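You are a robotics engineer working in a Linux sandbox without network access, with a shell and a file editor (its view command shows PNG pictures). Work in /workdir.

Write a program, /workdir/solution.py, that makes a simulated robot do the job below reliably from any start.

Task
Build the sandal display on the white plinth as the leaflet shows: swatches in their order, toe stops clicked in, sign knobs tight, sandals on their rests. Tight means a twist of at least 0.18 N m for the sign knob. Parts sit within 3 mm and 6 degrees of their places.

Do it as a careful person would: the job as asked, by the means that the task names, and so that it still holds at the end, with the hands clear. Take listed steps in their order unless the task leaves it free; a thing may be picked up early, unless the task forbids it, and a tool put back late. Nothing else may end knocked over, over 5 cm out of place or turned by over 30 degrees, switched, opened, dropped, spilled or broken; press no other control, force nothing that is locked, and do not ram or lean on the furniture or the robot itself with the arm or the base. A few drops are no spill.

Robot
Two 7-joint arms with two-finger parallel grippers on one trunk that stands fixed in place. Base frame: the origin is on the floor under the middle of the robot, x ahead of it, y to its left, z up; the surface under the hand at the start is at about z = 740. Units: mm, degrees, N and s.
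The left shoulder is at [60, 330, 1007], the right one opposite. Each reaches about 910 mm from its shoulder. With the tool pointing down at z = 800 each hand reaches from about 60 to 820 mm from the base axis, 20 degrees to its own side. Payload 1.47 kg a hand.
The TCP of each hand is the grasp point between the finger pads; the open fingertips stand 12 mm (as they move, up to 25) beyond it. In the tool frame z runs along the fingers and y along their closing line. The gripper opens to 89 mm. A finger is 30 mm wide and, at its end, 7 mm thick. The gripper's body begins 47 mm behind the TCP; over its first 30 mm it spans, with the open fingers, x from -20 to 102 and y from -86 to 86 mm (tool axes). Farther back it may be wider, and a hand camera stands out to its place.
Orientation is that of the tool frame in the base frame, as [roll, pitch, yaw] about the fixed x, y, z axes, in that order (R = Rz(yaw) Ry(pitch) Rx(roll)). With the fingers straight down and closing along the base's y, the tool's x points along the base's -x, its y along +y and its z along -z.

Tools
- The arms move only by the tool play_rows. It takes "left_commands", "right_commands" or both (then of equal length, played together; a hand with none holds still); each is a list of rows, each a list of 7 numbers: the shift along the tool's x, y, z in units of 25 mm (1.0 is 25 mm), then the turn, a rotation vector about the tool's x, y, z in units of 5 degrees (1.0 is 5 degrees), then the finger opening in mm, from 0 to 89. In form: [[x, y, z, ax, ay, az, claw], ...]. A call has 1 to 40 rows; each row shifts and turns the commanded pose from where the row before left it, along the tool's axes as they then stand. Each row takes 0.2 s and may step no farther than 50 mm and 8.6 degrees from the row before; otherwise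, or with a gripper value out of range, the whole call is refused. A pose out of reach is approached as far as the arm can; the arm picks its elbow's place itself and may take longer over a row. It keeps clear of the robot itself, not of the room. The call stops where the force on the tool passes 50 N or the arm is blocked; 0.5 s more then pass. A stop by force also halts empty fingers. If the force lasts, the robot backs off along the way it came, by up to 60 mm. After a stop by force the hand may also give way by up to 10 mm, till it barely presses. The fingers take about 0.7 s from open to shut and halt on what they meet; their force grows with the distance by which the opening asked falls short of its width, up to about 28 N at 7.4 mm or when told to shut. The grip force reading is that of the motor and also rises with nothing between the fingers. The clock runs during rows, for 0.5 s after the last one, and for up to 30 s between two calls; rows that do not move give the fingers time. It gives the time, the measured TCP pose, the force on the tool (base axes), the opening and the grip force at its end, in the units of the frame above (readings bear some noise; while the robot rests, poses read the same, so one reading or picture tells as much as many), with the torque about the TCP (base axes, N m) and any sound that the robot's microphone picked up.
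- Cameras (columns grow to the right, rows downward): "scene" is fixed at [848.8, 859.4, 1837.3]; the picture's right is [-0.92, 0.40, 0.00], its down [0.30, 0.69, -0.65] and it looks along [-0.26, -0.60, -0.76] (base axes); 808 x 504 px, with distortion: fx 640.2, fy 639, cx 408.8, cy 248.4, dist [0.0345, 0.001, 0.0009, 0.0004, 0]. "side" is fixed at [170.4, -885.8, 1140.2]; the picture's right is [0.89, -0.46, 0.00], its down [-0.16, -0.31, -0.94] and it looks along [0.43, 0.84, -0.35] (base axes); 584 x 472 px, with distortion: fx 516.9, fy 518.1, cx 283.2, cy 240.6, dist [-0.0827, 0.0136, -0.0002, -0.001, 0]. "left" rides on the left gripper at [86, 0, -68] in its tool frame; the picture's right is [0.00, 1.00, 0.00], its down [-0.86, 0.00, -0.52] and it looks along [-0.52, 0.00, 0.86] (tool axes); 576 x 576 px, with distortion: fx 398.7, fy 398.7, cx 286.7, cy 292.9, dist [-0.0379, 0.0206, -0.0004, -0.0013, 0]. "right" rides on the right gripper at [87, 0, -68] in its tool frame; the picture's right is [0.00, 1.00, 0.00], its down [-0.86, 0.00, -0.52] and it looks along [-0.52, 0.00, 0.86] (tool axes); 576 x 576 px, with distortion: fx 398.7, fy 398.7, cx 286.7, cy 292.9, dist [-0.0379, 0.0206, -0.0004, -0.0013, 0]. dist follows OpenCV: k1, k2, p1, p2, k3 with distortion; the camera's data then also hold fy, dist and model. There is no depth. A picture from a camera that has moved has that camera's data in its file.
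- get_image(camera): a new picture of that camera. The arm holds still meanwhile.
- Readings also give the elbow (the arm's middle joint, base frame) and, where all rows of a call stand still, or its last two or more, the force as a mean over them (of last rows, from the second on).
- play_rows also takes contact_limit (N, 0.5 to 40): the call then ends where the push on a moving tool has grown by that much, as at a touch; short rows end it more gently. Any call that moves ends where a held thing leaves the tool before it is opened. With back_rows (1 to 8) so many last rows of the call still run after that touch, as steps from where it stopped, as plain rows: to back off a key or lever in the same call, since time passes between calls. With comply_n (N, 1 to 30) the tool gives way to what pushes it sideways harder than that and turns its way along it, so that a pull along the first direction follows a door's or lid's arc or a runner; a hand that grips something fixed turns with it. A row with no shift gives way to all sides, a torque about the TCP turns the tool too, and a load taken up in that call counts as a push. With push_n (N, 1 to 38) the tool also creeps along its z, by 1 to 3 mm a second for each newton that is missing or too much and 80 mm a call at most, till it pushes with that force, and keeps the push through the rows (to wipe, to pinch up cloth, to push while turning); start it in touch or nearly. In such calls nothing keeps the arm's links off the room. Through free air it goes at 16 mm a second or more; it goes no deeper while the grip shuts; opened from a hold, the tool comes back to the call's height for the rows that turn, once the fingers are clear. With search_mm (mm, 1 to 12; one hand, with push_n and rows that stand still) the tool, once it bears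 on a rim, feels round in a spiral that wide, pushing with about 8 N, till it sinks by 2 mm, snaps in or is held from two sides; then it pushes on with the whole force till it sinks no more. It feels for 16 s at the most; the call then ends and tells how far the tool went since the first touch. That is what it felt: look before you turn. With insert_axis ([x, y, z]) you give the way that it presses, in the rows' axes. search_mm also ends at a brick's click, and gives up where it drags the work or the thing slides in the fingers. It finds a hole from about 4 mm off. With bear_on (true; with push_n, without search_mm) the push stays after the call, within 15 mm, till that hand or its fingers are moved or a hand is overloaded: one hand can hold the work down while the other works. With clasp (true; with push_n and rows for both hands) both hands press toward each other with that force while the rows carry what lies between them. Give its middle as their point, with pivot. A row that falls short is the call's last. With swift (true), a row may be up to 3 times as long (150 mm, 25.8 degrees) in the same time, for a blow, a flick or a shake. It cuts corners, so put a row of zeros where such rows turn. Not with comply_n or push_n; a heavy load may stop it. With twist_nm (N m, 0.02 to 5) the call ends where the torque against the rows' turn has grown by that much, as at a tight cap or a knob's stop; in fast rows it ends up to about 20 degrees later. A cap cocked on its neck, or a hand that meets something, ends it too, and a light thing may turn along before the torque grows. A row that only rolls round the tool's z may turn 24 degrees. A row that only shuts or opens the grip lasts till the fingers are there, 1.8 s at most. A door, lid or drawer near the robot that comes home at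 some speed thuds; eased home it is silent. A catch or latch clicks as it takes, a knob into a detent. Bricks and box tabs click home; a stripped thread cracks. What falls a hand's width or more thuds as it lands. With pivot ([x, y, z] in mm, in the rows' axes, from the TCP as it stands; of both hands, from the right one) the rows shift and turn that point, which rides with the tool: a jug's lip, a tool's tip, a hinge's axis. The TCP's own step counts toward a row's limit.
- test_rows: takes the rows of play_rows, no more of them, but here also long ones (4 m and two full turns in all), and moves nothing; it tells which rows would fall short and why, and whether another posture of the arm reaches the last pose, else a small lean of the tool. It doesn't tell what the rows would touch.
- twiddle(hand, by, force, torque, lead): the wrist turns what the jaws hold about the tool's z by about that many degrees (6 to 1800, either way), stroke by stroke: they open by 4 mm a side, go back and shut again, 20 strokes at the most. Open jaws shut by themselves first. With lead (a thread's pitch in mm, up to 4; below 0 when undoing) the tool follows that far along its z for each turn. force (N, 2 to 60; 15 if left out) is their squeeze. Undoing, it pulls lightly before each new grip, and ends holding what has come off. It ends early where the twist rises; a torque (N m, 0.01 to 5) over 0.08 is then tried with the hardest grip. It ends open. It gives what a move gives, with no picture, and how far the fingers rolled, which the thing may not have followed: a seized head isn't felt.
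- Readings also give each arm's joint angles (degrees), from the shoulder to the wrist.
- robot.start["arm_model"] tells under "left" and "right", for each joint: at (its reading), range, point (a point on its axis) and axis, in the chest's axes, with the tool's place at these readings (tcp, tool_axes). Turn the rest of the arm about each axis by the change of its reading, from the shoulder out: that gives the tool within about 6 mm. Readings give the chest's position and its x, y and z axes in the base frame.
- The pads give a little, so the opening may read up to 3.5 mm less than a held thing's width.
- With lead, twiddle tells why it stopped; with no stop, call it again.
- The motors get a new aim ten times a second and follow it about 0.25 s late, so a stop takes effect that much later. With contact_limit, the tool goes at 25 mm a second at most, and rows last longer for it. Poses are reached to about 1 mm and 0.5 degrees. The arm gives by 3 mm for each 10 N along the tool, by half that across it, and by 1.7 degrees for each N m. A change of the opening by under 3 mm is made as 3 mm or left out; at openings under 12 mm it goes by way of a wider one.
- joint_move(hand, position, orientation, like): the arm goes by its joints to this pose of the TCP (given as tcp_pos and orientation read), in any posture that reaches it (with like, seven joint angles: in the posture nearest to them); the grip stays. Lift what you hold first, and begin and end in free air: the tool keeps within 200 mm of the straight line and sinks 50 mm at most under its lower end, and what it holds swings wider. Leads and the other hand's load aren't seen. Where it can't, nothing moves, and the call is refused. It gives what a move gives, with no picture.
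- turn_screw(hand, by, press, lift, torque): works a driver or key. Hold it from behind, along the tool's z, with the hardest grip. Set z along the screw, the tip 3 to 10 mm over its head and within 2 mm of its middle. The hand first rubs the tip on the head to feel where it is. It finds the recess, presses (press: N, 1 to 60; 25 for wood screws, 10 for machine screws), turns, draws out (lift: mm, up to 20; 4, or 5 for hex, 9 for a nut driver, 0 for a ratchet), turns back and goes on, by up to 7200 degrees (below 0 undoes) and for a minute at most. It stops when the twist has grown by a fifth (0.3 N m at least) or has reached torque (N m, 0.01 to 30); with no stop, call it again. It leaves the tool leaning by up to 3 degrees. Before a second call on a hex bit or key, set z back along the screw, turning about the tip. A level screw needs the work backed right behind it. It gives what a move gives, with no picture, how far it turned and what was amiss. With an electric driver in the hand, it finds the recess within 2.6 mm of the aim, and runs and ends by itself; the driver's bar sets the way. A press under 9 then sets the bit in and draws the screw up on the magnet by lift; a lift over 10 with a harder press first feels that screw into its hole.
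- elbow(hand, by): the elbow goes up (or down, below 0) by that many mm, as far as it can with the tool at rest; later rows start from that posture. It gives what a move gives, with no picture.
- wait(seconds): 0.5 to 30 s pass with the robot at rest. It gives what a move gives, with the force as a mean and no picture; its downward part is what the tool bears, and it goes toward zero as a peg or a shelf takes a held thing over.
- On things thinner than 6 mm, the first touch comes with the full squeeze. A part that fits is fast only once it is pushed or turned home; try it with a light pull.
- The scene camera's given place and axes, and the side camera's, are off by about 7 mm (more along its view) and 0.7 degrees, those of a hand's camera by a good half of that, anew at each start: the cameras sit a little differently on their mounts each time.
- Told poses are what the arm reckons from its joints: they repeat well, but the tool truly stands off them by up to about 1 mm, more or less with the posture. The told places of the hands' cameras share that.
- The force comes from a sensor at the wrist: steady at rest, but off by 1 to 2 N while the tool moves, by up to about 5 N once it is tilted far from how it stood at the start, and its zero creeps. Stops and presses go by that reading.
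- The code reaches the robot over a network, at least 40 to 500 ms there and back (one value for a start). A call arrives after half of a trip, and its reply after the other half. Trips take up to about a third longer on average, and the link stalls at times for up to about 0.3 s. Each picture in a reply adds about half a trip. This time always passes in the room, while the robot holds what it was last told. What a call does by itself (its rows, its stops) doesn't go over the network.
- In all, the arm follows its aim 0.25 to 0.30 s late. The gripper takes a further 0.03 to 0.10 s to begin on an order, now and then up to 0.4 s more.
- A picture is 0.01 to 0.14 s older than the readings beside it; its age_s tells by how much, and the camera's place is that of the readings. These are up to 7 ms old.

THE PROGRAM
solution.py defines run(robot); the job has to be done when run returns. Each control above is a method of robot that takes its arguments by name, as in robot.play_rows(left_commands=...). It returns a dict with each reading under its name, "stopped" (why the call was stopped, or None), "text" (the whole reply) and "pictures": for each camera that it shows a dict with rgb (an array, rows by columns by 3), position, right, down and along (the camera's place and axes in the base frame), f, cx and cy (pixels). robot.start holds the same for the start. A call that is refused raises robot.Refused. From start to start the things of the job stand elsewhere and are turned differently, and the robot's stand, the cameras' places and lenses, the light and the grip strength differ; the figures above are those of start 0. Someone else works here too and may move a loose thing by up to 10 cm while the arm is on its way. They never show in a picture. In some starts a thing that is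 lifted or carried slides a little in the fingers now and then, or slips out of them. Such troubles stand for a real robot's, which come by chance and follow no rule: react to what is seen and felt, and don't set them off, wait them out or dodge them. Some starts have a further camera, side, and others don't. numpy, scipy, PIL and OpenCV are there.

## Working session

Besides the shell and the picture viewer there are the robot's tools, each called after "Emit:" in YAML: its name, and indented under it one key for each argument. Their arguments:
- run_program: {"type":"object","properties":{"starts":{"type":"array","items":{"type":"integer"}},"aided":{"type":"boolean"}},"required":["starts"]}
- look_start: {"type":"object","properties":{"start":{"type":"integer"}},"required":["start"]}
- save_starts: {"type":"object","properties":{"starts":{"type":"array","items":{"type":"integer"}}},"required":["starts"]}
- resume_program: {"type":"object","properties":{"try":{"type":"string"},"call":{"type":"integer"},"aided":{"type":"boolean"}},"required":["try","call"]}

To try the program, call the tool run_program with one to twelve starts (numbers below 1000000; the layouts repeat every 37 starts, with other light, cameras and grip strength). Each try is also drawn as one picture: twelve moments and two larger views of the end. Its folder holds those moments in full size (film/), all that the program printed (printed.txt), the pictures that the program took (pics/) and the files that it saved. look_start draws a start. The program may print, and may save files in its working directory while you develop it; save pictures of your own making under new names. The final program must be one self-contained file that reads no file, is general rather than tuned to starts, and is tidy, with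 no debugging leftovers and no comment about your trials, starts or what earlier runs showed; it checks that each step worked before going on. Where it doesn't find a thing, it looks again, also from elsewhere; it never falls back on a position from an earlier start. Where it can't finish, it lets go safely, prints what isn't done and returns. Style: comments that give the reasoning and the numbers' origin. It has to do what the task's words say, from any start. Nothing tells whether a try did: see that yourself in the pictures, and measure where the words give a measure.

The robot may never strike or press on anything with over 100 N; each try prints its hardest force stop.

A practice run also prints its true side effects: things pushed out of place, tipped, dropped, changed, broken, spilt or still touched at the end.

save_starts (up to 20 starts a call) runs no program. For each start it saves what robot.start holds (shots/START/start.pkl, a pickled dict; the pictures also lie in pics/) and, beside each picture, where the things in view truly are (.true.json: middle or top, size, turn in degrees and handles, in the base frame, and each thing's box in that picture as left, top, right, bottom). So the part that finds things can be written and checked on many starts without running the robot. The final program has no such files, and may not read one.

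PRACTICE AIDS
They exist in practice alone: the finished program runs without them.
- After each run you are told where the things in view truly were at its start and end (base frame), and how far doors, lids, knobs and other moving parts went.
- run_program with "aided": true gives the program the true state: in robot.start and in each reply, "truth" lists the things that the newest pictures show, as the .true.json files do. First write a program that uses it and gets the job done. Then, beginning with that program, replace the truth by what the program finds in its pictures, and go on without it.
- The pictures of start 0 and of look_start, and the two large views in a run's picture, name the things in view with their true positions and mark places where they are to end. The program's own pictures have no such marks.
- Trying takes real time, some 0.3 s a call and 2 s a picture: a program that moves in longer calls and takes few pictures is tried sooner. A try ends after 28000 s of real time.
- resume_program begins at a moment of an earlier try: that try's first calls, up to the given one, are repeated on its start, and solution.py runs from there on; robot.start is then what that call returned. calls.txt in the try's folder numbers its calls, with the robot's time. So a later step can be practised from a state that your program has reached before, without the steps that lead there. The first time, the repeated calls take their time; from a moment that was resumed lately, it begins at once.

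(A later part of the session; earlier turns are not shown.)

```bash
cd /workdir; python3 - <<'E'
import json,glob
for s in range(20):
    t=json.load(open(f'shots/{s}/pics/000_scene.true.json'))['things']
    print('--',s)
    for x in t: print('  ',x['name'][:22].ljust(22),x['centre'],x['size'],x['yaw'],x['tilt'])
E
```

```text
-- 0
   yellow leather swatch  [748.0, -318.0, 756.0] [26.0, 26.0, 24.0] -67.0 27
   black leather swatch   [697.0, -458.0, 756.0] [26.0, 26.0, 24.0] -175.0 28
   green leather swatch   [729.0, -259.0, 761.0] [26.0, 26.0, 24.0] 122.0 0
   red leather swatch     [661.0, -412.0, 761.0] [26.0, 26.0, 24.0] -15.0 0
   blue leather swatch    [680.0, -236.0, 761.0] [26.0, 26.0, 24.0] 175.0 0
   ticket holder          [380.0, -443.0, 762.0] [50.0, 24.0, 26.0] -142.0 0
   display ticket         [403.0, 402.0, 773.0] [44.0, 2.0, 42.0] -90.0 3
   short post             [565.0, 405.0, 787.0] [16.0, 16.0, 73.0] 90.0 0
   shoe rest              [514.0, 320.0, 781.0] [240.0, 54.0, 47.0] -180.0 3
   sign pole              [620.0, 405.0, 853.0] [12.0, 12.0, 205.0] 90.0 0
   chalk two-strap sandal [515.0, 216.0, 774.0] [230.0, 78.0, 51.0] -180.0 0
   long post              [565.0, -415.0, 802.0] [16.0, 16.0, 103.0] 90.0 0
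   shoe rest              [514.0, -330.0, 781.0] [240.0, 54.0, 47.0] -180.0 3
   sign pole              [620.0, -415.0, 853.0] [12.0, 12.0, 205.0] 90.0 0
   chalk two-strap sandal [515.0, -225.0, 774.0] [230.0, 78.0, 51.0] -180.0 0
   display sign           [703.0, 300.0, 777.0] [264.0, 14.0, 56.0] -90.0 0
-- 1
   yellow leather swatch  [670.0, -467.0, 761.0] [26.0, 26.0, 24.0] -91.0 0
   black leather swatch   [664.0, -375.0, 761.0] [26.0, 26.0, 24.0] 170.0 0
   green leather swatch   [721.0, -278.0, 761.0] [26.0, 26.0, 24.0] 158.0 0
   red leather swatch     [761.0, -491.0, 753.0] [26.0, 26.0, 24.0] 90.0 90
   blue leather swatch    [749.0, -437.0, 752.0] [26.0, 26.0, 24.0] 102.0 0
   ticket holder          [361.0, -421.0, 753.0] [50.0, 24.0, 26.0] 87.0 0
   display ticket         [403.0, 352.0, 773.0] [44.0, 2.0, 42.0] -90.0 3
   short post             [565.0, 355.0, 787.0] [16.0, 16.0, 73.0] 90.0 0
   shoe rest              [514.0, 270.0, 781.0] [240.0, 54.0, 47.0] -180.0 3
   sign pole              [620.0, 355.0, 853.0] [12.0, 12.0, 205.0] 90.0 0
   chalk two-strap sandal [515.0, 166.0, 774.0] [230.0, 78.0, 51.0] -180.0 0
   long post              [565.0, -465.0, 802.0] [16.0, 16.0, 103.0] 90.0 0
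   shoe rest              [514.0, -380.0, 781.0] [240.0, 54.0, 47.0] -180.0 3
   sign pole              [620.0, -465.0, 853.0] [12.0, 12.0, 205.0] 90.0 0
   chalk two-strap sandal [515.0, -275.0, 774.0] [230.0, 78.0, 51.0] -180.0 0
   display sign           [703.0, 250.0, 777.0] [264.0, 14.0, 56.0] -90.0 0
-- 2
   yellow leather swatch  [621.0, -265.0, 761.0] [26.0, 26.0, 24.0] -15.0 0
   black leather swatch   [603.0, -313.0, 761.0] [26.0, 26.0, 24.0] 90.0 0
   green leather swatch   [567.0, -151.0, 761.0] [26.0, 26.0, 24.0] 122.0 0
   red leather swatch     [534.0, -410.0, 752.0] [26.0, 26.0, 24.0] 28.0 0
   blue leather swatch    [410.0, -418.0, 753.0] [26.0, 26.0, 24.0] 2.0 90
   ticket holder          [302.0, -360.0, 762.0] [50.0, 24.0, 26.0] -90.0 0
   display ticket         [303.0, 452.0, 773.0] [44.0, 2.0, 42.0] -90.0 3
   short post             [465.0, 455.0, 787.0] [16.0, 16.0, 73.0] 90.0 0
   shoe rest              [414.0, 370.0, 781.0] [240.0, 54.0, 47.0] -180.0 3
   sign pole              [520.0, 455.0, 853.0] [12.0, 12.0, 205.0] 90.0 0
   chalk two-strap sandal [415.0, 266.0, 774.0] [230.0, 78.0, 51.0] -180.0 0
   long post              [465.0, -365.0, 802.0] [16.0, 16.0, 103.0] 90.0 0
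   shoe rest              [414.0, -280.0, 781.0] [240.0, 54.0, 47.0] -180.0 3
   sign pole              [520.0, -365.0, 853.0] [12.0, 12.0, 205.0] 90.0 0
   chalk two-strap sandal [415.0, -175.0, 774.0] [230.0, 78.0, 51.0] -180.0 0
   display sign           [603.0, 350.0, 777.0] [264.0, 14.0, 56.0] -90.0 0
-- 3
   yellow leather swatch  [662.0, -238.0, 761.0] [26.0, 26.0, 24.0] 138.0 0
   black leather swatch   [636.0, -420.0, 761.0] [26.0, 26.0, 24.0] -84.0 0
   green leather swatch   [698.0, -323.0, 756.0] [26.0, 26.0, 24.0] -100.0 28
   red leather swatch     [565.0, -459.0, 752.0] [26.0, 26.0, 24.0] -70.0 0
   blue leather swatch    [646.0, -283.0, 761.0] [26.0, 26.0, 24.0] -174.0 0
   ticket holder          [497.0, -466.0, 757.0] [50.0, 24.0, 26.0] -25.0 29
   display ticket         [353.0, 402.0, 773.0] [44.0, 2.0, 42.0] -90.0 3
   short post             [515.0, 405.0, 787.0] [16.0, 16.0, 73.0] 90.0 0
   shoe rest              [464.0, 320.0, 781.0] [240.0, 54.0, 47.0] -180.0 3
   sign pole              [570.0, 405.0, 853.0] [12.0, 12.0, 205.0] 90.0 0
   chalk two-strap sandal [465.0, 216.0, 774.0] [230.0, 78.0, 51.0] -180.0 0
   long post              [515.0, -415.0, 802.0] [16.0, 16.0, 103.0] 90.0 0
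   shoe rest              [464.0, -330.0, 781.0] [240.0, 54.0, 47.0] -180.0 3
   sign pole              [570.0, -415.0, 853.0] [12.0, 12.0, 205.0] 90.0 0
   chalk two-strap sandal [465.0, -225.0, 774.0] [230.0, 78.0, 51.0] -180.0 0
   display sign           [653.0, 300.0, 777.0] [264.0, 14.0, 56.0] -90.0 0
-- 4
   yellow leather swatch  [653.0, -95.0, 761.0] [26.0, 26.0, 24.0] 90.0 0
   black leather swatch   [720.0, -148.0, 753.0] [26.0, 26.0, 24.0] -89.0 90
   green leather swatch   [698.0, -305.0, 756.0] [26.0, 26.0, 24.0] 83.0 26
   red leather swatch     [627.0, -317.0, 761.0] [26.0, 26.0, 24.0] 12.0 0
   blue leather swatch    [675.0, -358.0, 752.0] [26.0, 26.0, 24.0] 13.0 0
   ticket holder          [352.0, -310.0, 762.0] [50.0, 24.0, 26.0] -90.0 0
   display ticket         [351.0, 502.0, 773.0] [44.0, 2.0, 42.0] -90.0 3
   short post             [515.0, 505.0, 787.0] [16.0, 16.0, 73.0] 90.0 0
   shoe rest              [464.0, 420.0, 781.0] [240.0, 54.0, 47.0] -180.0 3
   sign pole              [570.0, 505.0, 853.0] [12.0, 12.0, 205.0] 90.0 0
   chalk two-strap sandal [465.0, 316.0, 774.0] [230.0, 78.0, 51.0] -180.0 0
   long post              [515.0, -315.0, 802.0] [16.0, 16.0, 103.0] 90.0 0
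   shoe rest              [464.0, -230.0, 781.0] [240.0, 54.0, 47.0] -180.0 3
   sign pole              [570.0, -315.0, 853.0] [12.0, 12.0, 205.0] 90.0 0
   chalk two-strap sandal [431.0, -111.0, 774.0] [230.0, 78.0, 51.0] -1.0 0
   display sign           [714.0, 406.0, 752.0] [264.0, 14.0, 56.0] -89.0 100
-- 5
   yellow leather swatch  [603.0, -145.0, 761.0] [26.0, 26.0, 24.0] 90.0 0
   black leather swatch   [663.0, -341.0, 753.0] [26.0, 26.0, 24.0] 90.0 90
   green leather swatch   [579.0, -291.0, 761.0] [26.0, 26.0, 24.0] 172.0 0
   red leather swatch     [648.0, -205.0, 756.0] [26.0, 26.0, 24.0] -108.0 27
   blue leather swatch    [665.0, -261.0, 753.0] [26.0, 26.0, 24.0] 94.0 90
   ticket holder          [294.0, -348.0, 762.0] [50.0, 24.0, 26.0] 127.0 0
   display ticket         [303.0, 452.0, 773.0] [44.0, 2.0, 42.0] -90.0 3
   short post             [465.0, 455.0, 787.0] [16.0, 16.0, 73.0] 90.0 0
   shoe rest              [414.0, 370.0, 781.0] [240.0, 54.0, 47.0] -180.0 3
   sign pole              [520.0, 455.0, 853.0] [12.0, 12.0, 205.0] 90.0 0
   chalk two-strap sandal [415.0, 266.0, 774.0] [230.0, 78.0, 51.0] -180.0 0
   long post              [465.0, -365.0, 802.0] [16.0, 16.0, 103.0] 90.0 0
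   shoe rest              [414.0, -280.0, 781.0] [240.0, 54.0, 47.0] -180.0 3
   sign pole              [520.0, -365.0, 853.0] [12.0, 12.0, 205.0] 90.0 0
   chalk two-strap sandal [415.0, -175.0, 774.0] [230.0, 78.0, 51.0] -180.0 0
   display sign           [603.0, 350.0, 777.0] [264.0, 14.0, 56.0] -90.0 0
-- 6
   yellow leather swatch  [731.0, -208.0, 761.0] [26.0, 26.0, 24.0] 18.0 0
   black leather swatch   [811.0, -248.0, 753.0] [26.0, 26.0, 24.0] -88.0 90
   green leather swatch   [714.0, -427.0, 761.0] [26.0, 26.0, 24.0] -1.0 0
   red leather swatch     [784.0, -415.0, 761.0] [26.0, 26.0, 24.0] -152.0 0
   blue leather swatch    [753.0, -307.0, 761.0] [26.0, 26.0, 24.0] 90.0 0
   ticket holder          [475.0, -436.0, 762.0] [50.0, 24.0, 26.0] -118.0 0
   display ticket         [453.0, 402.0, 773.0] [44.0, 2.0, 42.0] -90.0 3
   short post             [615.0, 405.0, 787.0] [16.0, 16.0, 73.0] 90.0 0
   shoe rest              [564.0, 320.0, 781.0] [240.0, 54.0, 47.0] -180.0 3
   sign pole              [670.0, 405.0, 853.0] [12.0, 12.0, 205.0] 90.0 0
   chalk two-strap sandal [565.0, 216.0, 774.0] [230.0, 78.0, 51.0] -180.0 0
   long post              [615.0, -415.0, 802.0] [16.0, 16.0, 103.0] 90.0 0
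   shoe rest              [564.0, -330.0, 781.0] [240.0, 54.0, 47.0] -180.0 3
   sign pole              [670.0, -415.0, 853.0] [12.0, 12.0, 205.0] 90.0 0
   chalk two-strap sandal [549.0, -234.0, 774.0] [230.0, 78.0, 51.0] -173.0 0
   display sign           [720.0, 327.0, 777.0] [264.0, 14.0, 56.0] 85.0 0
-- 7
   yellow leather swatch  [666.0, -197.0, 761.0] [26.0, 26.0, 24.0] -168.0 0
   black leather swatch   [707.0, -248.0, 753.0] [26.0, 26.0, 24.0] 93.0 90
   green leather swatch   [604.0, -380.0, 761.0] [26.0, 26.0, 24.0] 91.0 0
   red leather swatch     [717.0, -373.0, 753.0] [26.0, 26.0, 24.0] 96.0 90
   blue leather swatch    [609.0, -140.0, 761.0] [26.0, 26.0, 24.0] -171.0 0
   ticket holder          [401.0, -430.0, 752.0] [50.0, 24.0, 26.0] 2.0 90
   display ticket         [353.0, 452.0, 773.0] [44.0, 2.0, 42.0] -90.0 3
   short post             [515.0, 455.0, 787.0] [16.0, 16.0, 73.0] 90.0 0
   shoe rest              [464.0, 370.0, 781.0] [240.0, 54.0, 47.0] 180.0 3
   sign pole              [570.0, 455.0, 853.0] [12.0, 12.0, 205.0] 90.0 0
   chalk two-strap sandal [465.0, 265.0, 774.0] [230.0, 78.0, 51.0] 180.0 0
   long post              [515.0, -365.0, 802.0] [16.0, 16.0, 103.0] 90.0 0
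   shoe rest              [464.0, -280.0, 781.0] [240.0, 54.0, 47.0] -180.0 3
   sign pole              [570.0, -365.0, 853.0] [12.0, 12.0, 205.0] 90.0 0
   chalk two-strap sandal [465.0, -175.0, 774.0] [230.0, 78.0, 51.0] 180.0 0
   display sign           [653.0, 350.0, 777.0] [264.0, 14.0, 56.0] -90.0 0
-- 8
   yellow leather swatch  [612.0, -91.0, 761.0] [26.0, 26.0, 24.0] 21.0 0
   black leather swatch   [698.0, -265.0, 752.0] [26.0, 26.0, 24.0] -13.0 0
   green leather swatch   [629.0, -317.0, 761.0] [26.0, 26.0, 24.0] -100.0 0
   red leather swatch     [657.0, -79.0, 761.0] [26.0, 26.0, 24.0] -99.0 0
   blue leather swatch    [653.0, -207.0, 761.0] [26.0, 26.0, 24.0] 90.0 0
   ticket holder          [407.0, -309.0, 762.0] [50.0, 24.0, 26.0] 179.0 0
   display ticket         [353.0, 502.0, 773.0] [44.0, 2.0, 42.0] -90.0 3
   short post             [515.0, 505.0, 787.0] [16.0, 16.0, 73.0] 90.0 0
   shoe rest              [464.0, 420.0, 781.0] [240.0, 54.0, 47.0] -180.0 3
   sign pole              [570.0, 505.0, 853.0] [12.0, 12.0, 205.0] 90.0 0
   chalk two-strap sandal [493.0, 307.0, 774.0] [230.0, 78.0, 51.0] -4.0 0
   long post              [515.0, -315.0, 802.0] [16.0, 16.0, 103.0] 90.0 0
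   shoe rest              [464.0, -230.0, 781.0] [240.0, 54.0, 47.0] -180.0 3
   sign pole              [570.0, -315.0, 853.0] [12.0, 12.0, 205.0] 90.0 0
   chalk two-strap sandal [465.0, -125.0, 774.0] [230.0, 78.0, 51.0] -180.0 0
   display sign           [653.0, 400.0, 777.0] [264.0, 14.0, 56.0] -90.0 0
-- 9
   yellow leather swatch  [703.0, -95.0, 761.0] [26.0, 26.0, 24.0] 90.0 0
   black leather swatch   [748.0, -347.0, 752.0] [26.0, 26.0, 24.0] -36.0 0
   green leather swatch   [727.0, -147.0, 761.0] [26.0, 26.0, 24.0] -97.0 0
   red leather swatch     [672.0, -260.0, 761.0] [26.0, 26.0, 24.0] 136.0 0
   blue leather swatch    [670.0, -140.0, 761.0] [26.0, 26.0, 24.0] -178.0 0
   ticket holder          [402.0, -327.0, 762.0] [50.0, 24.0, 26.0] -33.0 0
   display ticket         [403.0, 502.0, 773.0] [44.0, 2.0, 42.0] -90.0 3
   short post             [565.0, 505.0, 787.0] [16.0, 16.0, 73.0] 90.0 0
   shoe rest              [514.0, 420.0, 781.0] [240.0, 54.0, 47.0] -180.0 3
   sign pole              [620.0, 505.0, 853.0] [12.0, 12.0, 205.0] 90.0 0
   chalk two-strap sandal [515.0, 315.0, 774.0] [230.0, 78.0, 51.0] -180.0 0
   long post              [565.0, -315.0, 802.0] [16.0, 16.0, 103.0] 90.0 0
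   shoe rest              [514.0, -230.0, 781.0] [240.0, 54.0, 47.0] -180.0 3
   sign pole              [620.0, -315.0, 853.0] [12.0, 12.0, 205.0] 90.0 0
   chalk two-strap sandal [476.0, -132.0, 774.0] [230.0, 78.0, 51.0] 175.0 0
   display sign           [703.0, 400.0, 777.0] [264.0, 14.0, 56.0] -90.0 0
-- 10
   yellow leather swatch  [780.0, 110.0, 761.0] [26.0, 26.0, 24.0] -166.0 0
   black leather swatch   [799.0, -387.0, 752.0] [26.0, 26.0, 24.0] 137.0 0
   green leather swatch   [753.0, -201.0, 761.0] [26.0, 26.0, 24.0] 90.0 0
   red leather swatch     [479.0, -409.0, 752.0] [26.0, 26.0, 24.0] -110.0 0
   blue leather swatch    [777.0, -255.0, 761.0] [26.0, 26.0, 24.0] 36.0 0
   ticket holder          [615.0, -428.0, 752.0] [50.0, 24.0, 26.0] -9.0 90
   display ticket         [453.0, 452.0, 773.0] [44.0, 2.0, 42.0] -90.0 3
   short post             [615.0, 455.0, 787.0] [16.0, 16.0, 73.0] 90.0 0
   shoe rest              [564.0, 370.0, 781.0] [240.0, 54.0, 47.0] -180.0 3
   sign pole              [670.0, 455.0, 853.0] [12.0, 12.0, 205.0] 90.0 0
   chalk two-strap sandal [565.0, 266.0, 774.0] [230.0, 78.0, 51.0] -180.0 0
   long post              [615.0, -365.0, 802.0] [16.0, 16.0, 103.0] 90.0 0
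   shoe rest              [564.0, -280.0, 781.0] [240.0, 54.0, 47.0] -180.0 3
   sign pole              [670.0, -365.0, 853.0] [12.0, 12.0, 205.0] 90.0 0
   chalk two-strap sandal [527.0, -182.0, 774.0] [230.0, 78.0, 51.0] -176.0 0
   display sign           [753.0, 350.0, 777.0] [264.0, 14.0, 56.0] -90.0 0
-- 11
   yellow leather swatch  [762.0, -254.0, 761.0] [26.0, 26.0, 24.0] 108.0 0
   black leather swatch   [798.0, -378.0, 752.0] [26.0, 26.0, 24.0] -172.0 0
   green leather swatch   [725.0, -474.0, 761.0] [26.0, 26.0, 24.0] 165.0 0
   red leather swatch     [503.0, -533.0, 752.0] [26.0, 26.0, 24.0] -148.0 0
   blue leather swatch    [716.0, -385.0, 761.0] [26.0, 26.0, 24.0] -49.0 0
   ticket holder          [673.0, -510.0, 758.0] [50.0, 24.0, 26.0] 93.0 14
   display ticket         [453.0, 352.0, 773.0] [44.0, 2.0, 42.0] -90.0 3
   short post             [615.0, 355.0, 787.0] [16.0, 16.0, 73.0] 90.0 0
   shoe rest              [564.0, 270.0, 781.0] [240.0, 54.0, 47.0] -180.0 3
   sign pole              [670.0, 355.0, 853.0] [12.0, 12.0, 205.0] 90.0 0
   chalk two-strap sandal [565.0, 166.0, 774.0] [230.0, 78.0, 51.0] -180.0 0
   long post              [615.0, -465.0, 802.0] [16.0, 16.0, 103.0] 90.0 0
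   shoe rest              [564.0, -380.0, 781.0] [240.0, 54.0, 47.0] -180.0 3
   sign pole              [670.0, -465.0, 853.0] [12.0, 12.0, 205.0] 90.0 0
   chalk two-strap sandal [565.0, -275.0, 774.0] [230.0, 78.0, 51.0] -180.0 0
   display sign           [753.0, 250.0, 777.0] [264.0, 14.0, 56.0] -90.0 0
-- 12
   yellow leather swatch  [568.0, -431.0, 761.0] [26.0, 26.0, 24.0] 11.0 0
   black leather swatch   [621.0, -264.0, 761.0] [26.0, 26.0, 24.0] 0.0 0
   green leather swatch   [560.0, -259.0, 761.0] [26.0, 26.0, 24.0] 73.0 0
   red leather swatch     [648.0, -322.0, 756.0] [26.0, 26.0, 24.0] -174.0 28
   blue leather swatch    [632.0, -422.0, 761.0] [26.0, 26.0, 24.0] -156.0 0
   ticket holder          [302.0, -410.0, 762.0] [50.0, 24.0, 26.0] -90.0 0
   display ticket         [303.0, 402.0, 773.0] [44.0, 2.0, 42.0] -90.0 3
   short post             [465.0, 405.0, 787.0] [16.0, 16.0, 73.0] 90.0 0
   shoe rest              [414.0, 320.0, 781.0] [240.0, 54.0, 47.0] -180.0 3
   sign pole              [520.0, 405.0, 853.0] [12.0, 12.0, 205.0] 90.0 0
   chalk two-strap sandal [381.0, 211.0, 774.0] [230.0, 78.0, 51.0] 171.0 0
   long post              [465.0, -415.0, 802.0] [16.0, 16.0, 103.0] 90.0 0
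   shoe rest              [414.0, -330.0, 781.0] [240.0, 54.0, 47.0] -180.0 3
   sign pole              [520.0, -415.0, 853.0] [12.0, 12.0, 205.0] 90.0 0
   chalk two-strap sandal [415.0, -225.0, 774.0] [230.0, 78.0, 51.0] -180.0 0
   display sign           [603.0, 300.0, 777.0] [264.0, 14.0, 56.0] -90.0 0
-- 13
   yellow leather swatch  [706.0, -378.0, 753.0] [26.0, 26.0, 24.0] 178.0 90
   black leather swatch   [761.0, -240.0, 761.0] [26.0, 26.0, 24.0] -173.0 0
   green leather swatch   [797.0, -184.0, 756.0] [26.0, 26.0, 24.0] 173.0 29
   red leather swatch     [819.0, -346.0, 753.0] [26.0, 26.0, 24.0] -92.0 90
   blue leather swatch    [718.0, -95.0, 761.0] [26.0, 26.0, 24.0] 114.0 0
   ticket holder          [443.0, -296.0, 762.0] [50.0, 24.0, 26.0] 29.0 0
   display ticket         [453.0, 502.0, 773.0] [44.0, 2.0, 42.0] -90.0 3
   short post             [615.0, 505.0, 787.0] [16.0, 16.0, 73.0] 90.0 0
   shoe rest              [564.0, 420.0, 781.0] [240.0, 54.0, 47.0] -180.0 3
   sign pole              [670.0, 505.0, 853.0] [12.0, 12.0, 205.0] 90.0 0
   chalk two-strap sandal [565.0, 316.0, 774.0] [230.0, 78.0, 51.0] -180.0 0
   long post              [615.0, -315.0, 802.0] [16.0, 16.0, 103.0] 90.0 0
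   shoe rest              [564.0, -230.0, 781.0] [240.0, 54.0, 47.0] -180.0 3
   sign pole              [670.0, -315.0, 853.0] [12.0, 12.0, 205.0] 90.0 0
   chalk two-strap sandal [565.0, -125.0, 774.0] [230.0, 78.0, 51.0] -180.0 0
   display sign           [753.0, 400.0, 777.0] [264.0, 14.0, 56.0] -90.0 0
-- 14
   yellow leather swatch  [703.0, -95.0, 761.0] [26.0, 26.0, 24.0] 90.0 0
   black leather swatch   [415.0, -81.0, 761.0] [26.0, 26.0, 24.0] -93.0 0
   green leather swatch   [717.0, -218.0, 761.0] [26.0, 26.0, 24.0] -8.0 0
   red leather swatch     [747.0, -358.0, 752.0] [26.0, 26.0, 24.0] -46.0 0
   blue leather swatch    [467.0, -327.0, 761.0] [26.0, 26.0, 24.0] 124.0 0
   ticket holder          [390.0, -330.0, 762.0] [50.0, 24.0, 26.0] 17.0 0
   display ticket         [403.0, 502.0, 773.0] [44.0, 2.0, 42.0] -90.0 3
   short post             [565.0, 505.0, 787.0] [16.0, 16.0, 73.0] 90.0 0
   shoe rest              [514.0, 420.0, 781.0] [240.0, 54.0, 47.0] -180.0 3
   sign pole              [620.0, 505.0, 853.0] [12.0, 12.0, 205.0] 90.0 0
   chalk two-strap sandal [515.0, 316.0, 774.0] [230.0, 78.0, 51.0] -180.0 0
   long post              [565.0, -315.0, 802.0] [16.0, 16.0, 103.0] 90.0 0
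   shoe rest              [514.0, -230.0, 781.0] [240.0, 54.0, 47.0] -180.0 3
   sign pole              [620.0, -315.0, 853.0] [12.0, 12.0, 205.0] 90.0 0
   chalk two-strap sandal [513.0, -149.0, 774.0] [230.0, 78.0, 51.0] 1.0 0
   display sign           [703.0, 400.0, 777.0] [264.0, 14.0, 56.0] -90.0 0
-- 15
   yellow leather swatch  [731.0, -221.0, 761.0] [26.0, 26.0, 24.0] 4.0 0
   black leather swatch   [589.0, -509.0, 756.0] [26.0, 26.0, 24.0] -43.0 26
   green leather swatch   [710.0, -400.0, 761.0] [26.0, 26.0, 24.0] -156.0 0
   red leather swatch     [704.0, -288.0, 761.0] [26.0, 26.0, 24.0] -4.0 0
   blue leather swatch    [657.0, -295.0, 761.0] [26.0, 26.0, 24.0] -91.0 0
   ticket holder          [411.0, -448.0, 762.0] [50.0, 24.0, 26.0] 110.0 0
   display ticket         [403.0, 352.0, 773.0] [44.0, 2.0, 42.0] -90.0 3
   short post             [565.0, 355.0, 787.0] [16.0, 16.0, 73.0] 90.0 0
   shoe rest              [514.0, 270.0, 781.0] [240.0, 54.0, 47.0] -180.0 3
   sign pole              [620.0, 355.0, 853.0] [12.0, 12.0, 205.0] 90.0 0
   chalk two-strap sandal [515.0, 166.0, 774.0] [230.0, 78.0, 51.0] -180.0 0
   long post              [565.0, -465.0, 802.0] [16.0, 16.0, 103.0] 90.0 0
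   shoe rest              [514.0, -380.0, 781.0] [240.0, 54.0, 47.0] -180.0 3
   sign pole              [620.0, -465.0, 853.0] [12.0, 12.0, 205.0] 90.0 0
   chalk two-strap sandal [515.0, -275.0, 774.0] [230.0, 78.0, 51.0] -180.0 0
   display sign           [703.0, 250.0, 777.0] [264.0, 14.0, 56.0] -90.0 0
-- 16
   yellow leather swatch  [781.0, -90.0, 761.0] [26.0, 26.0, 24.0] -79.0 0
   black leather swatch   [799.0, -272.0, 752.0] [26.0, 26.0, 24.0] -73.0 0
   green leather swatch   [753.0, -201.0, 761.0] [26.0, 26.0, 24.0] 90.0 0
   red leather swatch     [816.0, -333.0, 753.0] [26.0, 26.0, 24.0] -93.0 90
   blue leather swatch    [738.0, -286.0, 761.0] [26.0, 26.0, 24.0] -83.0 0
   ticket holder          [437.0, -414.0, 752.0] [50.0, 24.0, 26.0] 177.0 90
   display ticket         [453.0, 452.0, 773.0] [44.0, 2.0, 42.0] -90.0 3
   short post             [615.0, 455.0, 787.0] [16.0, 16.0, 73.0] 90.0 0
   shoe rest              [564.0, 370.0, 781.0] [240.0, 54.0, 47.0] -180.0 3
   sign pole              [670.0, 455.0, 853.0] [12.0, 12.0, 205.0] 90.0 0
   chalk two-strap sandal [565.0, 266.0, 774.0] [230.0, 78.0, 51.0] -180.0 0
   long post              [615.0, -365.0, 802.0] [16.0, 16.0, 103.0] 90.0 0
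   shoe rest              [564.0, -280.0, 781.0] [240.0, 54.0, 47.0] -180.0 3
   sign pole              [670.0, -365.0, 853.0] [12.0, 12.0, 205.0] 90.0 0
   chalk two-strap sandal [594.0, -165.0, 774.0] [230.0, 78.0, 51.0] -180.0 0
   display sign           [753.0, 350.0, 777.0] [264.0, 14.0, 56.0] -90.0 0
-- 17
   yellow leather swatch  [753.0, -245.0, 761.0] [26.0, 26.0, 24.0] 90.0 0
   black leather swatch   [523.0, -484.0, 761.0] [26.0, 26.0, 24.0] 39.0 0
   green leather swatch   [726.0, -315.0, 761.0] [26.0, 26.0, 24.0] -45.0 0
   red leather swatch     [792.0, -508.0, 752.0] [26.0, 26.0, 24.0] -26.0 0
   blue leather swatch    [877.0, -358.0, 752.0] [26.0, 26.0, 24.0] 138.0 0
   ticket holder          [445.0, -506.0, 759.0] [50.0, 24.0, 26.0] -123.0 15
   display ticket         [453.0, 352.0, 773.0] [44.0, 2.0, 42.0] -90.0 3
   short post             [615.0, 355.0, 787.0] [16.0, 16.0, 73.0] 90.0 0
   shoe rest              [564.0, 270.0, 781.0] [240.0, 54.0, 47.0] -180.0 3
   sign pole              [670.0, 355.0, 853.0] [12.0, 12.0, 205.0] 90.0 0
   chalk two-strap sandal [565.0, 166.0, 774.0] [230.0, 78.0, 51.0] -180.0 0
   long post              [615.0, -465.0, 802.0] [16.0, 16.0, 103.0] 90.0 0
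   shoe rest              [564.0, -380.0, 781.0] [240.0, 54.0, 47.0] -180.0 3
   sign pole              [670.0, -465.0, 853.0] [12.0, 12.0, 205.0] 90.0 0
   chalk two-strap sandal [565.0, -275.0, 774.0] [230.0, 78.0, 51.0] -180.0 0
   display sign           [753.0, 250.0, 777.0] [264.0, 14.0, 56.0] -90.0 0
-- 18
   yellow leather swatch  [526.0, -475.0, 753.0] [26.0, 26.0, 24.0] -176.0 90
   black leather swatch   [696.0, -324.0, 761.0] [26.0, 26.0, 24.0] -134.0 0
   green leather swatch   [676.0, -253.0, 761.0] [26.0, 26.0, 24.0] 102.0 0
   red leather swatch     [677.0, -390.0, 761.0] [26.0, 26.0, 24.0] -105.0 0
   blue leather swatch    [749.0, -248.0, 752.0] [26.0, 26.0, 24.0] 0.0 0
   ticket holder          [373.0, -459.0, 753.0] [50.0, 24.0, 26.0] -29.0 0
   display ticket         [403.0, 402.0, 773.0] [44.0, 2.0, 42.0] -90.0 3
   short post             [565.0, 405.0, 787.0] [16.0, 16.0, 73.0] 90.0 0
   shoe rest              [514.0, 320.0, 781.0] [240.0, 54.0, 47.0] -180.0 3
   sign pole              [620.0, 405.0, 853.0] [12.0, 12.0, 205.0] 90.0 0
   chalk two-strap sandal [515.0, 216.0, 774.0] [230.0, 78.0, 51.0] -180.0 0
   long post              [565.0, -415.0, 802.0] [16.0, 16.0, 103.0] 90.0 0
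   shoe rest              [514.0, -330.0, 781.0] [240.0, 54.0, 47.0] -180.0 3
   sign pole              [620.0, -415.0, 853.0] [12.0, 12.0, 205.0] 90.0 0
   chalk two-strap sandal [488.0, -235.0, 774.0] [230.0, 78.0, 51.0] 3.0 0
   display sign           [752.0, 353.0, 776.0] [264.0, 14.0, 56.0] 129.0 5
-- 19
   yellow leather swatch  [753.0, -295.0, 761.0] [26.0, 26.0, 24.0] 90.0 0
   black leather swatch   [709.0, -558.0, 752.0] [26.0, 26.0, 24.0] 0.0 0
   green leather swatch   [708.0, -322.0, 761.0] [26.0, 26.0, 24.0] 4.0 0
   red leather swatch     [783.0, -532.0, 761.0] [26.0, 26.0, 24.0] -121.0 0
   blue leather swatch    [753.0, -407.0, 761.0] [26.0, 26.0, 24.0] 90.0 0
   ticket holder          [490.0, -500.0, 762.0] [50.0, 24.0, 26.0] 113.0 0
   display ticket         [453.0, 302.0, 773.0] [44.0, 2.0, 42.0] -90.0 3
   short post             [615.0, 305.0, 787.0] [16.0, 16.0, 73.0] 90.0 0
   shoe rest              [564.0, 220.0, 781.0] [240.0, 54.0, 47.0] -180.0 3
   sign pole              [670.0, 305.0, 853.0] [12.0, 12.0, 205.0] 90.0 0
   chalk two-strap sandal [565.0, 116.0, 774.0] [230.0, 78.0, 51.0] -180.0 0
   long post              [615.0, -515.0, 802.0] [16.0, 16.0, 103.0] 90.0 0
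   shoe rest              [564.0, -430.0, 781.0] [240.0, 54.0, 47.0] -180.0 3
   sign pole              [670.0, -515.0, 853.0] [12.0, 12.0, 205.0] 90.0 0
   chalk two-strap sandal [565.0, -325.0, 774.0] [230.0, 78.0, 51.0] -180.0 0
   display sign           [753.0, 200.0, 777.0] [264.0, 14.0, 56.0] -90.0 0
```

Emit:
save_starts:
  starts: [20,21,22,23,24,25,26,27,28,29,30,31,32,33,34,35,36,37,38,39]

```text
shots/20: start.pkl, pics/000_scene.true.json, pics/000_right.true.json, pics/000_left.true.json, pics/000_side.true.json
shots/21: start.pkl, pics/000_scene.true.json, pics/000_right.true.json, pics/000_left.true.json, pics/000_side.true.json
shots/22: start.pkl, pics/000_scene.true.json, pics/000_right.true.json, pics/000_left.true.json, pics/000_side.true.json
shots/23: start.pkl, pics/000_scene.true.json, pics/000_right.true.json, pics/000_left.true.json, pics/000_side.true.json
shots/24: start.pkl, pics/000_scene.true.json, pics/000_right.true.json, pics/000_left.true.json, pics/000_side.true.json
shots/25: start.pkl, pics/000_scene.true.json, pics/000_right.true.json, pics/000_left.true.json, pics/000_side.true.json
shots/26: start.pkl, pics/000_scene.true.json, pics/000_right.true.json, pics/000_left.true.json, pics/000_side.true.json
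shots/27: start.pkl, pics/000_scene.true.json, pics/000_right.true.json, pics/000_left.true.json, pics/000_side.true.json
shots/28: start.pkl, pics/000_scene.true.json, pics/000_right.true.json, pics/000_left.true.json, pics/000_side.true.json
shots/29: start.pkl, pics/000_scene.true.json, pics/000_right.true.json, pics/000_left.true.json, pics/000_side.true.json
shots/30: start.pkl, pics/000_scene.true.json, pics/000_right.true.json, pics/000_left.true.json, pics/000_side.true.json
shots/31: start.pkl, pics/000_scene.true.json, pics/000_right.true.json, pics/000_left.true.json, pics/000_side.true.json
shots/32: start.pkl, pics/000_scene.true.json, pics/000_right.true.json, pics/000_left.true.json, pics/000_side.true.json
shots/33: start.pkl, pics/000_scene.true.json, pics/000_right.true.json, pics/000_left.true.json, pics/000_side.true.json
shots/34: start.pkl, pics/000_scene.true.json, pics/000_right.true.json, pics/000_left.true.json, pics/000_side.true.json
shots/35: start.pkl, pics/000_scene.true.json, pics/000_right.true.json, pics/000_left.true.json, pics/000_side.true.json
shots/36: start.pkl, pics/000_scene.true.json, pics/000_right.true.json, pics/000_left.true.json, pics/000_side.true.json
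shots/37: start.pkl, pics/000_scene.true.json, pics/000_right.true.json, pics/000_left.true.json, pics/000_side.true.json
shots/38: start.pkl, pics/000_scene.true.json, pics/000_right.true.json, pics/000_left.true.json, pics/000_side.true.json
shots/39: start.pkl, pics/000_scene.true.json, pics/000_right.true.json, pics/000_left.true.json, pics/000_side.true.json
```

```bash
cd /workdir; python3 - <<'E'
import json,glob
for s in range(20,40):
    t=json.load(open(f'shots/{s}/pics/000_scene.true.json'))['things']
    p=[x for x in t if x['name']=='short post'][0]['centre']
    ox,oy=p[0]-565,p[1]-405
    print('--',s,ox,oy, [f.split('_')[-1][:-4] for f in glob.glob(f'shots/{s}/pics/*.png')])
    for x in t:
        if any(k in x['name'] for k in ('swatch','holder','sandal','display')): print('  ',x['name'][:14].ljust(14),x['centre'][0]-ox,x['centre'][1]-oy,x['centre'][2],x['yaw'],x['tilt'], end=';')
    print()
E
mkdir -p v; python3 - <<'E'
import pickle,cv2,numpy as np
d=pickle.load(open('/workdir/shots/0/start.pkl','rb'))
for c,p in d['pictures'].items():
    cv2.imwrite(f'/workdir/v/s0_{c}.png',cv2.resize(p['rgb'][...,::-1],None,fx=2,fy=2,interpolation=cv2.INTER_CUBIC))
E
```

```text
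-- 20 0.0 -50.0 ['scene', 'left', 'right', 'side']
   yellow leather 730.0 -18.0 761.0 -163.0 0;   black leather  703.0 -363.0 761.0 90.0 0;   green leather  676.0 -251.0 761.0 157.0 0;   red leather sw 681.0 -443.0 761.0 149.0 0;   blue leather s 739.0 -457.0 756.0 -158.0 27;   ticket holder  399.0 -476.0 752.0 -170.0 90;   display ticket 403.0 402.0 773.0 -90.0 3;   chalk two-stra 532.0 219.0 774.0 172.0 0;   chalk two-stra 515.0 -225.0 774.0 -180.0 0;   display sign   703.0 300.0 777.0 -90.0 0;
-- 21 -50.0 50.0 ['scene', 'left', 'right', 'side']
   yellow leather 728.0 -32.0 761.0 166.0 0;   black leather  467.0 -472.0 753.0 -179.0 90;   green leather  666.0 -252.0 761.0 -81.0 0;   red leather sw 749.0 -343.0 752.0 158.0 0;   blue leather s 720.0 -187.0 761.0 -153.0 0;   ticket holder  402.0 -410.0 762.0 -90.0 0;   display ticket 403.0 402.0 773.0 -90.0 3;   chalk two-stra 515.0 215.0 774.0 -180.0 0;   chalk two-stra 515.0 -225.0 774.0 -180.0 0;   display sign   703.0 300.0 777.0 -90.0 0;
-- 22 -100.0 100.0 ['scene', 'left', 'right', 'side']
   yellow leather 703.0 -195.0 761.0 90.0 0;   black leather  670.0 -353.0 761.0 -26.0 0;   green leather  722.0 -459.0 752.0 -9.0 0;   red leather sw 732.0 -299.0 761.0 141.0 0;   blue leather s 505.0 -476.0 752.0 -153.0 0;   ticket holder  402.0 -410.0 762.0 -90.0 0;   display ticket 403.0 402.0 773.0 -90.0 3;   chalk two-stra 515.0 216.0 774.0 -180.0 0;   chalk two-stra 515.0 -225.0 774.0 -180.0 0;   display sign   703.0 300.0 777.0 -90.0 0;
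-- 23 50.0 -100.0 ['scene', 'left', 'right', 'side']
   yellow leather 662.0 -198.0 761.0 -90.0 0;   black leather  668.0 -415.0 761.0 171.0 0;   green leather  772.0 -283.0 753.0 -89.0 90;   red leather sw 718.0 -183.0 761.0 15.0 0;   blue leather s 731.0 -345.0 761.0 -25.0 0;   ticket holder  446.0 -395.0 762.0 30.0 0;   display ticket 403.0 402.0 773.0 -90.0 3;   chalk two-stra 515.0 216.0 774.0 -180.0 0;   chalk two-stra 515.0 -225.0 774.0 -180.0 0;   display sign   703.0 300.0 777.0 -90.0 0;
-- 24 0.0 0.0 ['scene', 'left', 'right', 'side']
   yellow leather 681.0 -179.0 761.0 -172.0 0;   black leather  733.0 -393.0 761.0 -102.0 0;   green leather  692.0 -259.0 761.0 3.0 0;   red leather sw 666.0 -431.0 761.0 -104.0 0;   blue leather s 703.0 -307.0 761.0 90.0 0;   ticket holder  417.0 -476.0 752.0 178.0 90;   display ticket 403.0 402.0 773.0 -90.0 3;   chalk two-stra 515.0 216.0 774.0 -180.0 0;   chalk two-stra 515.0 -225.0 774.0 -180.0 0;   display sign   703.0 300.0 777.0 -90.0 0;
-- 25 0.0 100.0 ['scene', 'left', 'right', 'side']
   yellow leather 730.0 100.0 761.0 -95.0 0;   black leather  703.0 -363.0 761.0 90.0 0;   green leather  667.0 -206.0 761.0 -153.0 0;   red leather sw 721.0 -404.0 761.0 168.0 0;   blue leather s 703.0 -307.0 761.0 90.0 0;   ticket holder  369.0 -424.0 761.0 9.0 19;   display ticket 403.0 402.0 773.0 -90.0 3;   chalk two-stra 515.0 215.0 774.0 -180.0 0;   chalk two-stra 515.0 -225.0 774.0 -180.0 0;   display sign   703.0 300.0 777.0 -90.0 0;
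-- 26 50.0 50.0 ['scene', 'left', 'right', 'side']
   yellow leather 663.0 -196.0 761.0 40.0 0;   black leather  463.0 -400.0 761.0 -167.0 0;   green leather  749.0 -450.0 756.0 9.0 23;   red leather sw 750.0 -314.0 755.0 9.0 20;   blue leather s 734.0 -367.0 761.0 -6.0 0;   ticket holder  382.0 -431.0 762.0 -125.0 0;   display ticket 403.0 402.0 773.0 -90.0 3;   chalk two-stra 515.0 215.0 774.0 -180.0 0;   chalk two-stra 515.0 -225.0 774.0 -180.0 0;   display sign   703.0 300.0 777.0 -90.0 0;
-- 27 -50.0 50.0 ['scene', 'left', 'right', 'side']
   yellow leather 676.0 -301.0 761.0 -157.0 0;   black leather  668.0 -389.0 761.0 150.0 0;   green leather  747.0 -247.0 756.0 78.0 28;   red leather sw 671.0 -477.0 753.0 -4.0 90;   blue leather s 750.0 -293.0 752.0 -98.0 0;   ticket holder  383.0 -471.0 752.0 155.0 90;   display ticket 403.0 402.0 773.0 -90.0 3;   chalk two-stra 515.0 216.0 774.0 -180.0 0;   chalk two-stra 515.0 -225.0 774.0 -180.0 0;   display sign   703.0 300.0 777.0 -90.0 0;
-- 28 0.0 -50.0 ['scene', 'left', 'right', 'side']
   yellow leather 696.0 -223.0 761.0 -79.0 0;   black leather  749.0 -405.0 752.0 80.0 0;   green leather  688.0 -359.0 761.0 3.0 0;   red leather sw 613.0 -460.0 752.0 -117.0 0;   blue leather s 751.0 -343.0 755.0 15.0 19;   ticket holder  384.0 -434.0 762.0 68.0 0;   display ticket 403.0 402.0 773.0 -90.0 3;   chalk two-stra 515.0 216.0 774.0 -180.0 0;   chalk two-stra 515.0 -225.0 774.0 -180.0 0;   display sign   703.0 300.0 777.0 -90.0 0;
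-- 29 0.0 -50.0 ['scene', 'left', 'right', 'side']
   yellow leather 750.0 -341.0 752.0 -6.0 0;   black leather  660.0 -239.0 761.0 -26.0 0;   green leather  703.0 -251.0 761.0 90.0 0;   red leather sw 717.0 -435.0 761.0 66.0 0;   blue leather s 712.0 -189.0 761.0 86.0 0;   ticket holder  402.0 -410.0 762.0 -90.0 0;   display ticket 403.0 402.0 773.0 -90.0 3;   chalk two-stra 515.0 216.0 774.0 -180.0 0;   chalk two-stra 515.0 -225.0 774.0 -180.0 0;   display sign   703.0 300.0 777.0 -90.0 0;
-- 30 50.0 50.0 ['scene', 'left', 'right', 'side']
   yellow leather 729.0 -284.0 761.0 -105.0 0;   black leather  660.0 -407.0 761.0 51.0 0;   green leather  709.0 -238.0 761.0 -144.0 0;   red leather sw 570.0 -460.0 752.0 -117.0 0;   blue leather s 675.0 -290.0 761.0 -76.0 0;   ticket holder  486.0 -472.0 752.0 -180.0 90;   display ticket 403.0 402.0 773.0 -90.0 3;   chalk two-stra 515.0 216.0 774.0 -180.0 0;   chalk two-stra 523.0 -225.0 774.0 171.0 0;   display sign   703.0 300.0 777.0 -90.0 0;
-- 31 0.0 -100.0 ['scene', 'left', 'right', 'side']
   yellow leather 697.0 -334.0 761.0 35.0 0;   black leather  750.0 -330.0 756.0 69.0 23;   green leather  764.0 -439.0 753.0 92.0 90;   red leather sw 749.0 -384.0 752.0 141.0 0;   blue leather s 727.0 -102.0 761.0 171.0 0;   ticket holder  375.0 -473.0 752.0 -20.0 90;   display ticket 403.0 402.0 773.0 -90.0 3;   chalk two-stra 505.0 199.0 774.0 -1.0 0;   chalk two-stra 548.0 -236.0 774.0 7.0 0;   display sign   703.0 300.0 777.0 -90.0 0;
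-- 32 50.0 50.0 ['scene', 'left', 'right', 'side']
   yellow leather 703.0 -195.0 761.0 90.0 0;   black leather  657.0 -425.0 761.0 -174.0 0;   green leather  678.0 -370.0 761.0 35.0 0;   red leather sw 748.0 -253.0 756.0 -68.0 27;   blue leather s 755.0 -352.0 753.0 91.0 90;   ticket holder  764.0 -447.0 752.0 -112.0 90;   display ticket 403.0 402.0 773.0 -90.0 3;   chalk two-stra 515.0 216.0 774.0 -180.0 0;   chalk two-stra 515.0 -225.0 774.0 -180.0 0;   display sign   703.0 300.0 777.0 -90.0 0;
-- 33 50.0 -50.0 ['scene', 'left', 'right', 'side']
   yellow leather 676.0 -457.0 756.0 83.0 29;   black leather  686.0 -406.0 761.0 -11.0 0;   green leather  765.0 -257.0 753.0 95.0 90;   red leather sw 737.0 -459.0 752.0 -35.0 0;   blue leather s 534.0 -458.0 756.0 -76.0 27;   ticket holder  381.0 -444.0 762.0 -122.0 0;   display ticket 403.0 402.0 773.0 -90.0 3;   chalk two-stra 515.0 215.0 774.0 180.0 0;   chalk two-stra 498.0 -219.0 774.0 -174.0 0;   display sign   703.0 300.0 777.0 -90.0 0;
-- 34 0.0 0.0 ['scene', 'left', 'right', 'side']
   yellow leather 627.0 -458.0 756.0 154.0 27;   black leather  750.0 -335.0 752.0 139.0 0;   green leather  659.0 -180.0 761.0 94.0 0;   red leather sw 677.0 -402.0 761.0 26.0 0;   blue leather s 694.0 -303.0 761.0 80.0 0;   ticket holder  394.0 -471.0 752.0 4.0 90;   display ticket 403.0 402.0 773.0 -90.0 3;   chalk two-stra 515.0 216.0 774.0 -180.0 0;   chalk two-stra 515.0 -225.0 774.0 -180.0 0;   display sign   672.0 311.0 777.0 89.0 0;
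-- 35 50.0 -50.0 ['scene', 'left', 'right', 'side']
   yellow leather 675.0 -193.0 761.0 46.0 0;   black leather  691.0 -247.0 761.0 21.0 0;   green leather  749.0 -296.0 752.0 -4.0 0;   red leather sw 657.0 -408.0 761.0 22.0 0;   blue leather s 703.0 -307.0 761.0 90.0 0;   ticket holder  506.0 -474.0 752.0 179.0 90;   display ticket 403.0 402.0 773.0 -90.0 3;   chalk two-stra 515.0 216.0 774.0 -180.0 0;   chalk two-stra 515.0 -225.0 774.0 -180.0 0;   display sign   703.0 300.0 777.0 -90.0 0;
-- 36 0.0 -100.0 ['scene', 'left', 'right', 'side']
   yellow leather 722.0 -183.0 761.0 -52.0 0;   black leather  549.0 -459.0 752.0 -23.0 0;   green leather  718.0 -263.0 761.0 104.0 0;   red leather sw 698.0 -390.0 761.0 -58.0 0;   blue leather s 676.0 -267.0 761.0 176.0 0;   ticket holder  359.0 -421.0 753.0 -96.0 0;   display ticket 403.0 402.0 773.0 -90.0 3;   chalk two-stra 515.0 216.0 774.0 -180.0 0;   chalk two-stra 515.0 -225.0 774.0 -180.0 0;   display sign   703.0 300.0 777.0 -90.0 0;
-- 37 0.0 0.0 ['scene', 'left', 'right', 'side']
   yellow leather 748.0 -318.0 756.0 -67.0 27;   black leather  697.0 -458.0 756.0 -175.0 28;   green leather  729.0 -259.0 761.0 122.0 0;   red leather sw 661.0 -412.0 761.0 -15.0 0;   blue leather s 680.0 -236.0 761.0 175.0 0;   ticket holder  380.0 -443.0 762.0 -142.0 0;   display ticket 403.0 402.0 773.0 -90.0 3;   chalk two-stra 515.0 215.0 774.0 -180.0 0;   chalk two-stra 515.0 -225.0 774.0 -180.0 0;   display sign   703.0 300.0 777.0 -90.0 0;
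-- 38 0.0 -50.0 ['scene', 'left', 'right', 'side']
   yellow leather 670.0 -417.0 761.0 -91.0 0;   black leather  664.0 -325.0 761.0 170.0 0;   green leather  721.0 -228.0 761.0 158.0 0;   red leather sw 760.0 -441.0 753.0 90.0 90;   blue leather s 749.0 -387.0 752.0 102.0 0;   ticket holder  361.0 -371.0 753.0 87.0 0;   display ticket 403.0 402.0 773.0 -90.0 3;   chalk two-stra 515.0 215.0 774.0 -180.0 0;   chalk two-stra 515.0 -225.0 774.0 -180.0 0;   display sign   703.0 300.0 777.0 -90.0 0;
-- 39 -100.0 50.0 ['scene', 'left', 'right', 'side']
   yellow leather 721.0 -315.0 761.0 -15.0 0;   black leather  703.0 -363.0 761.0 90.0 0;   green leather  667.0 -201.0 761.0 122.0 0;   red leather sw 634.0 -460.0 752.0 28.0 0;   blue leather s 510.0 -468.0 753.0 2.0 90;   ticket holder  402.0 -410.0 762.0 -90.0 0;   display ticket 403.0 402.0 773.0 -90.0 3;   chalk two-stra 515.0 216.0 774.0 -180.0 0;   chalk two-stra 515.0 -225.0 774.0 -180.0 0;   display sign   703.0 300.0 777.0 -90.0 0;
```

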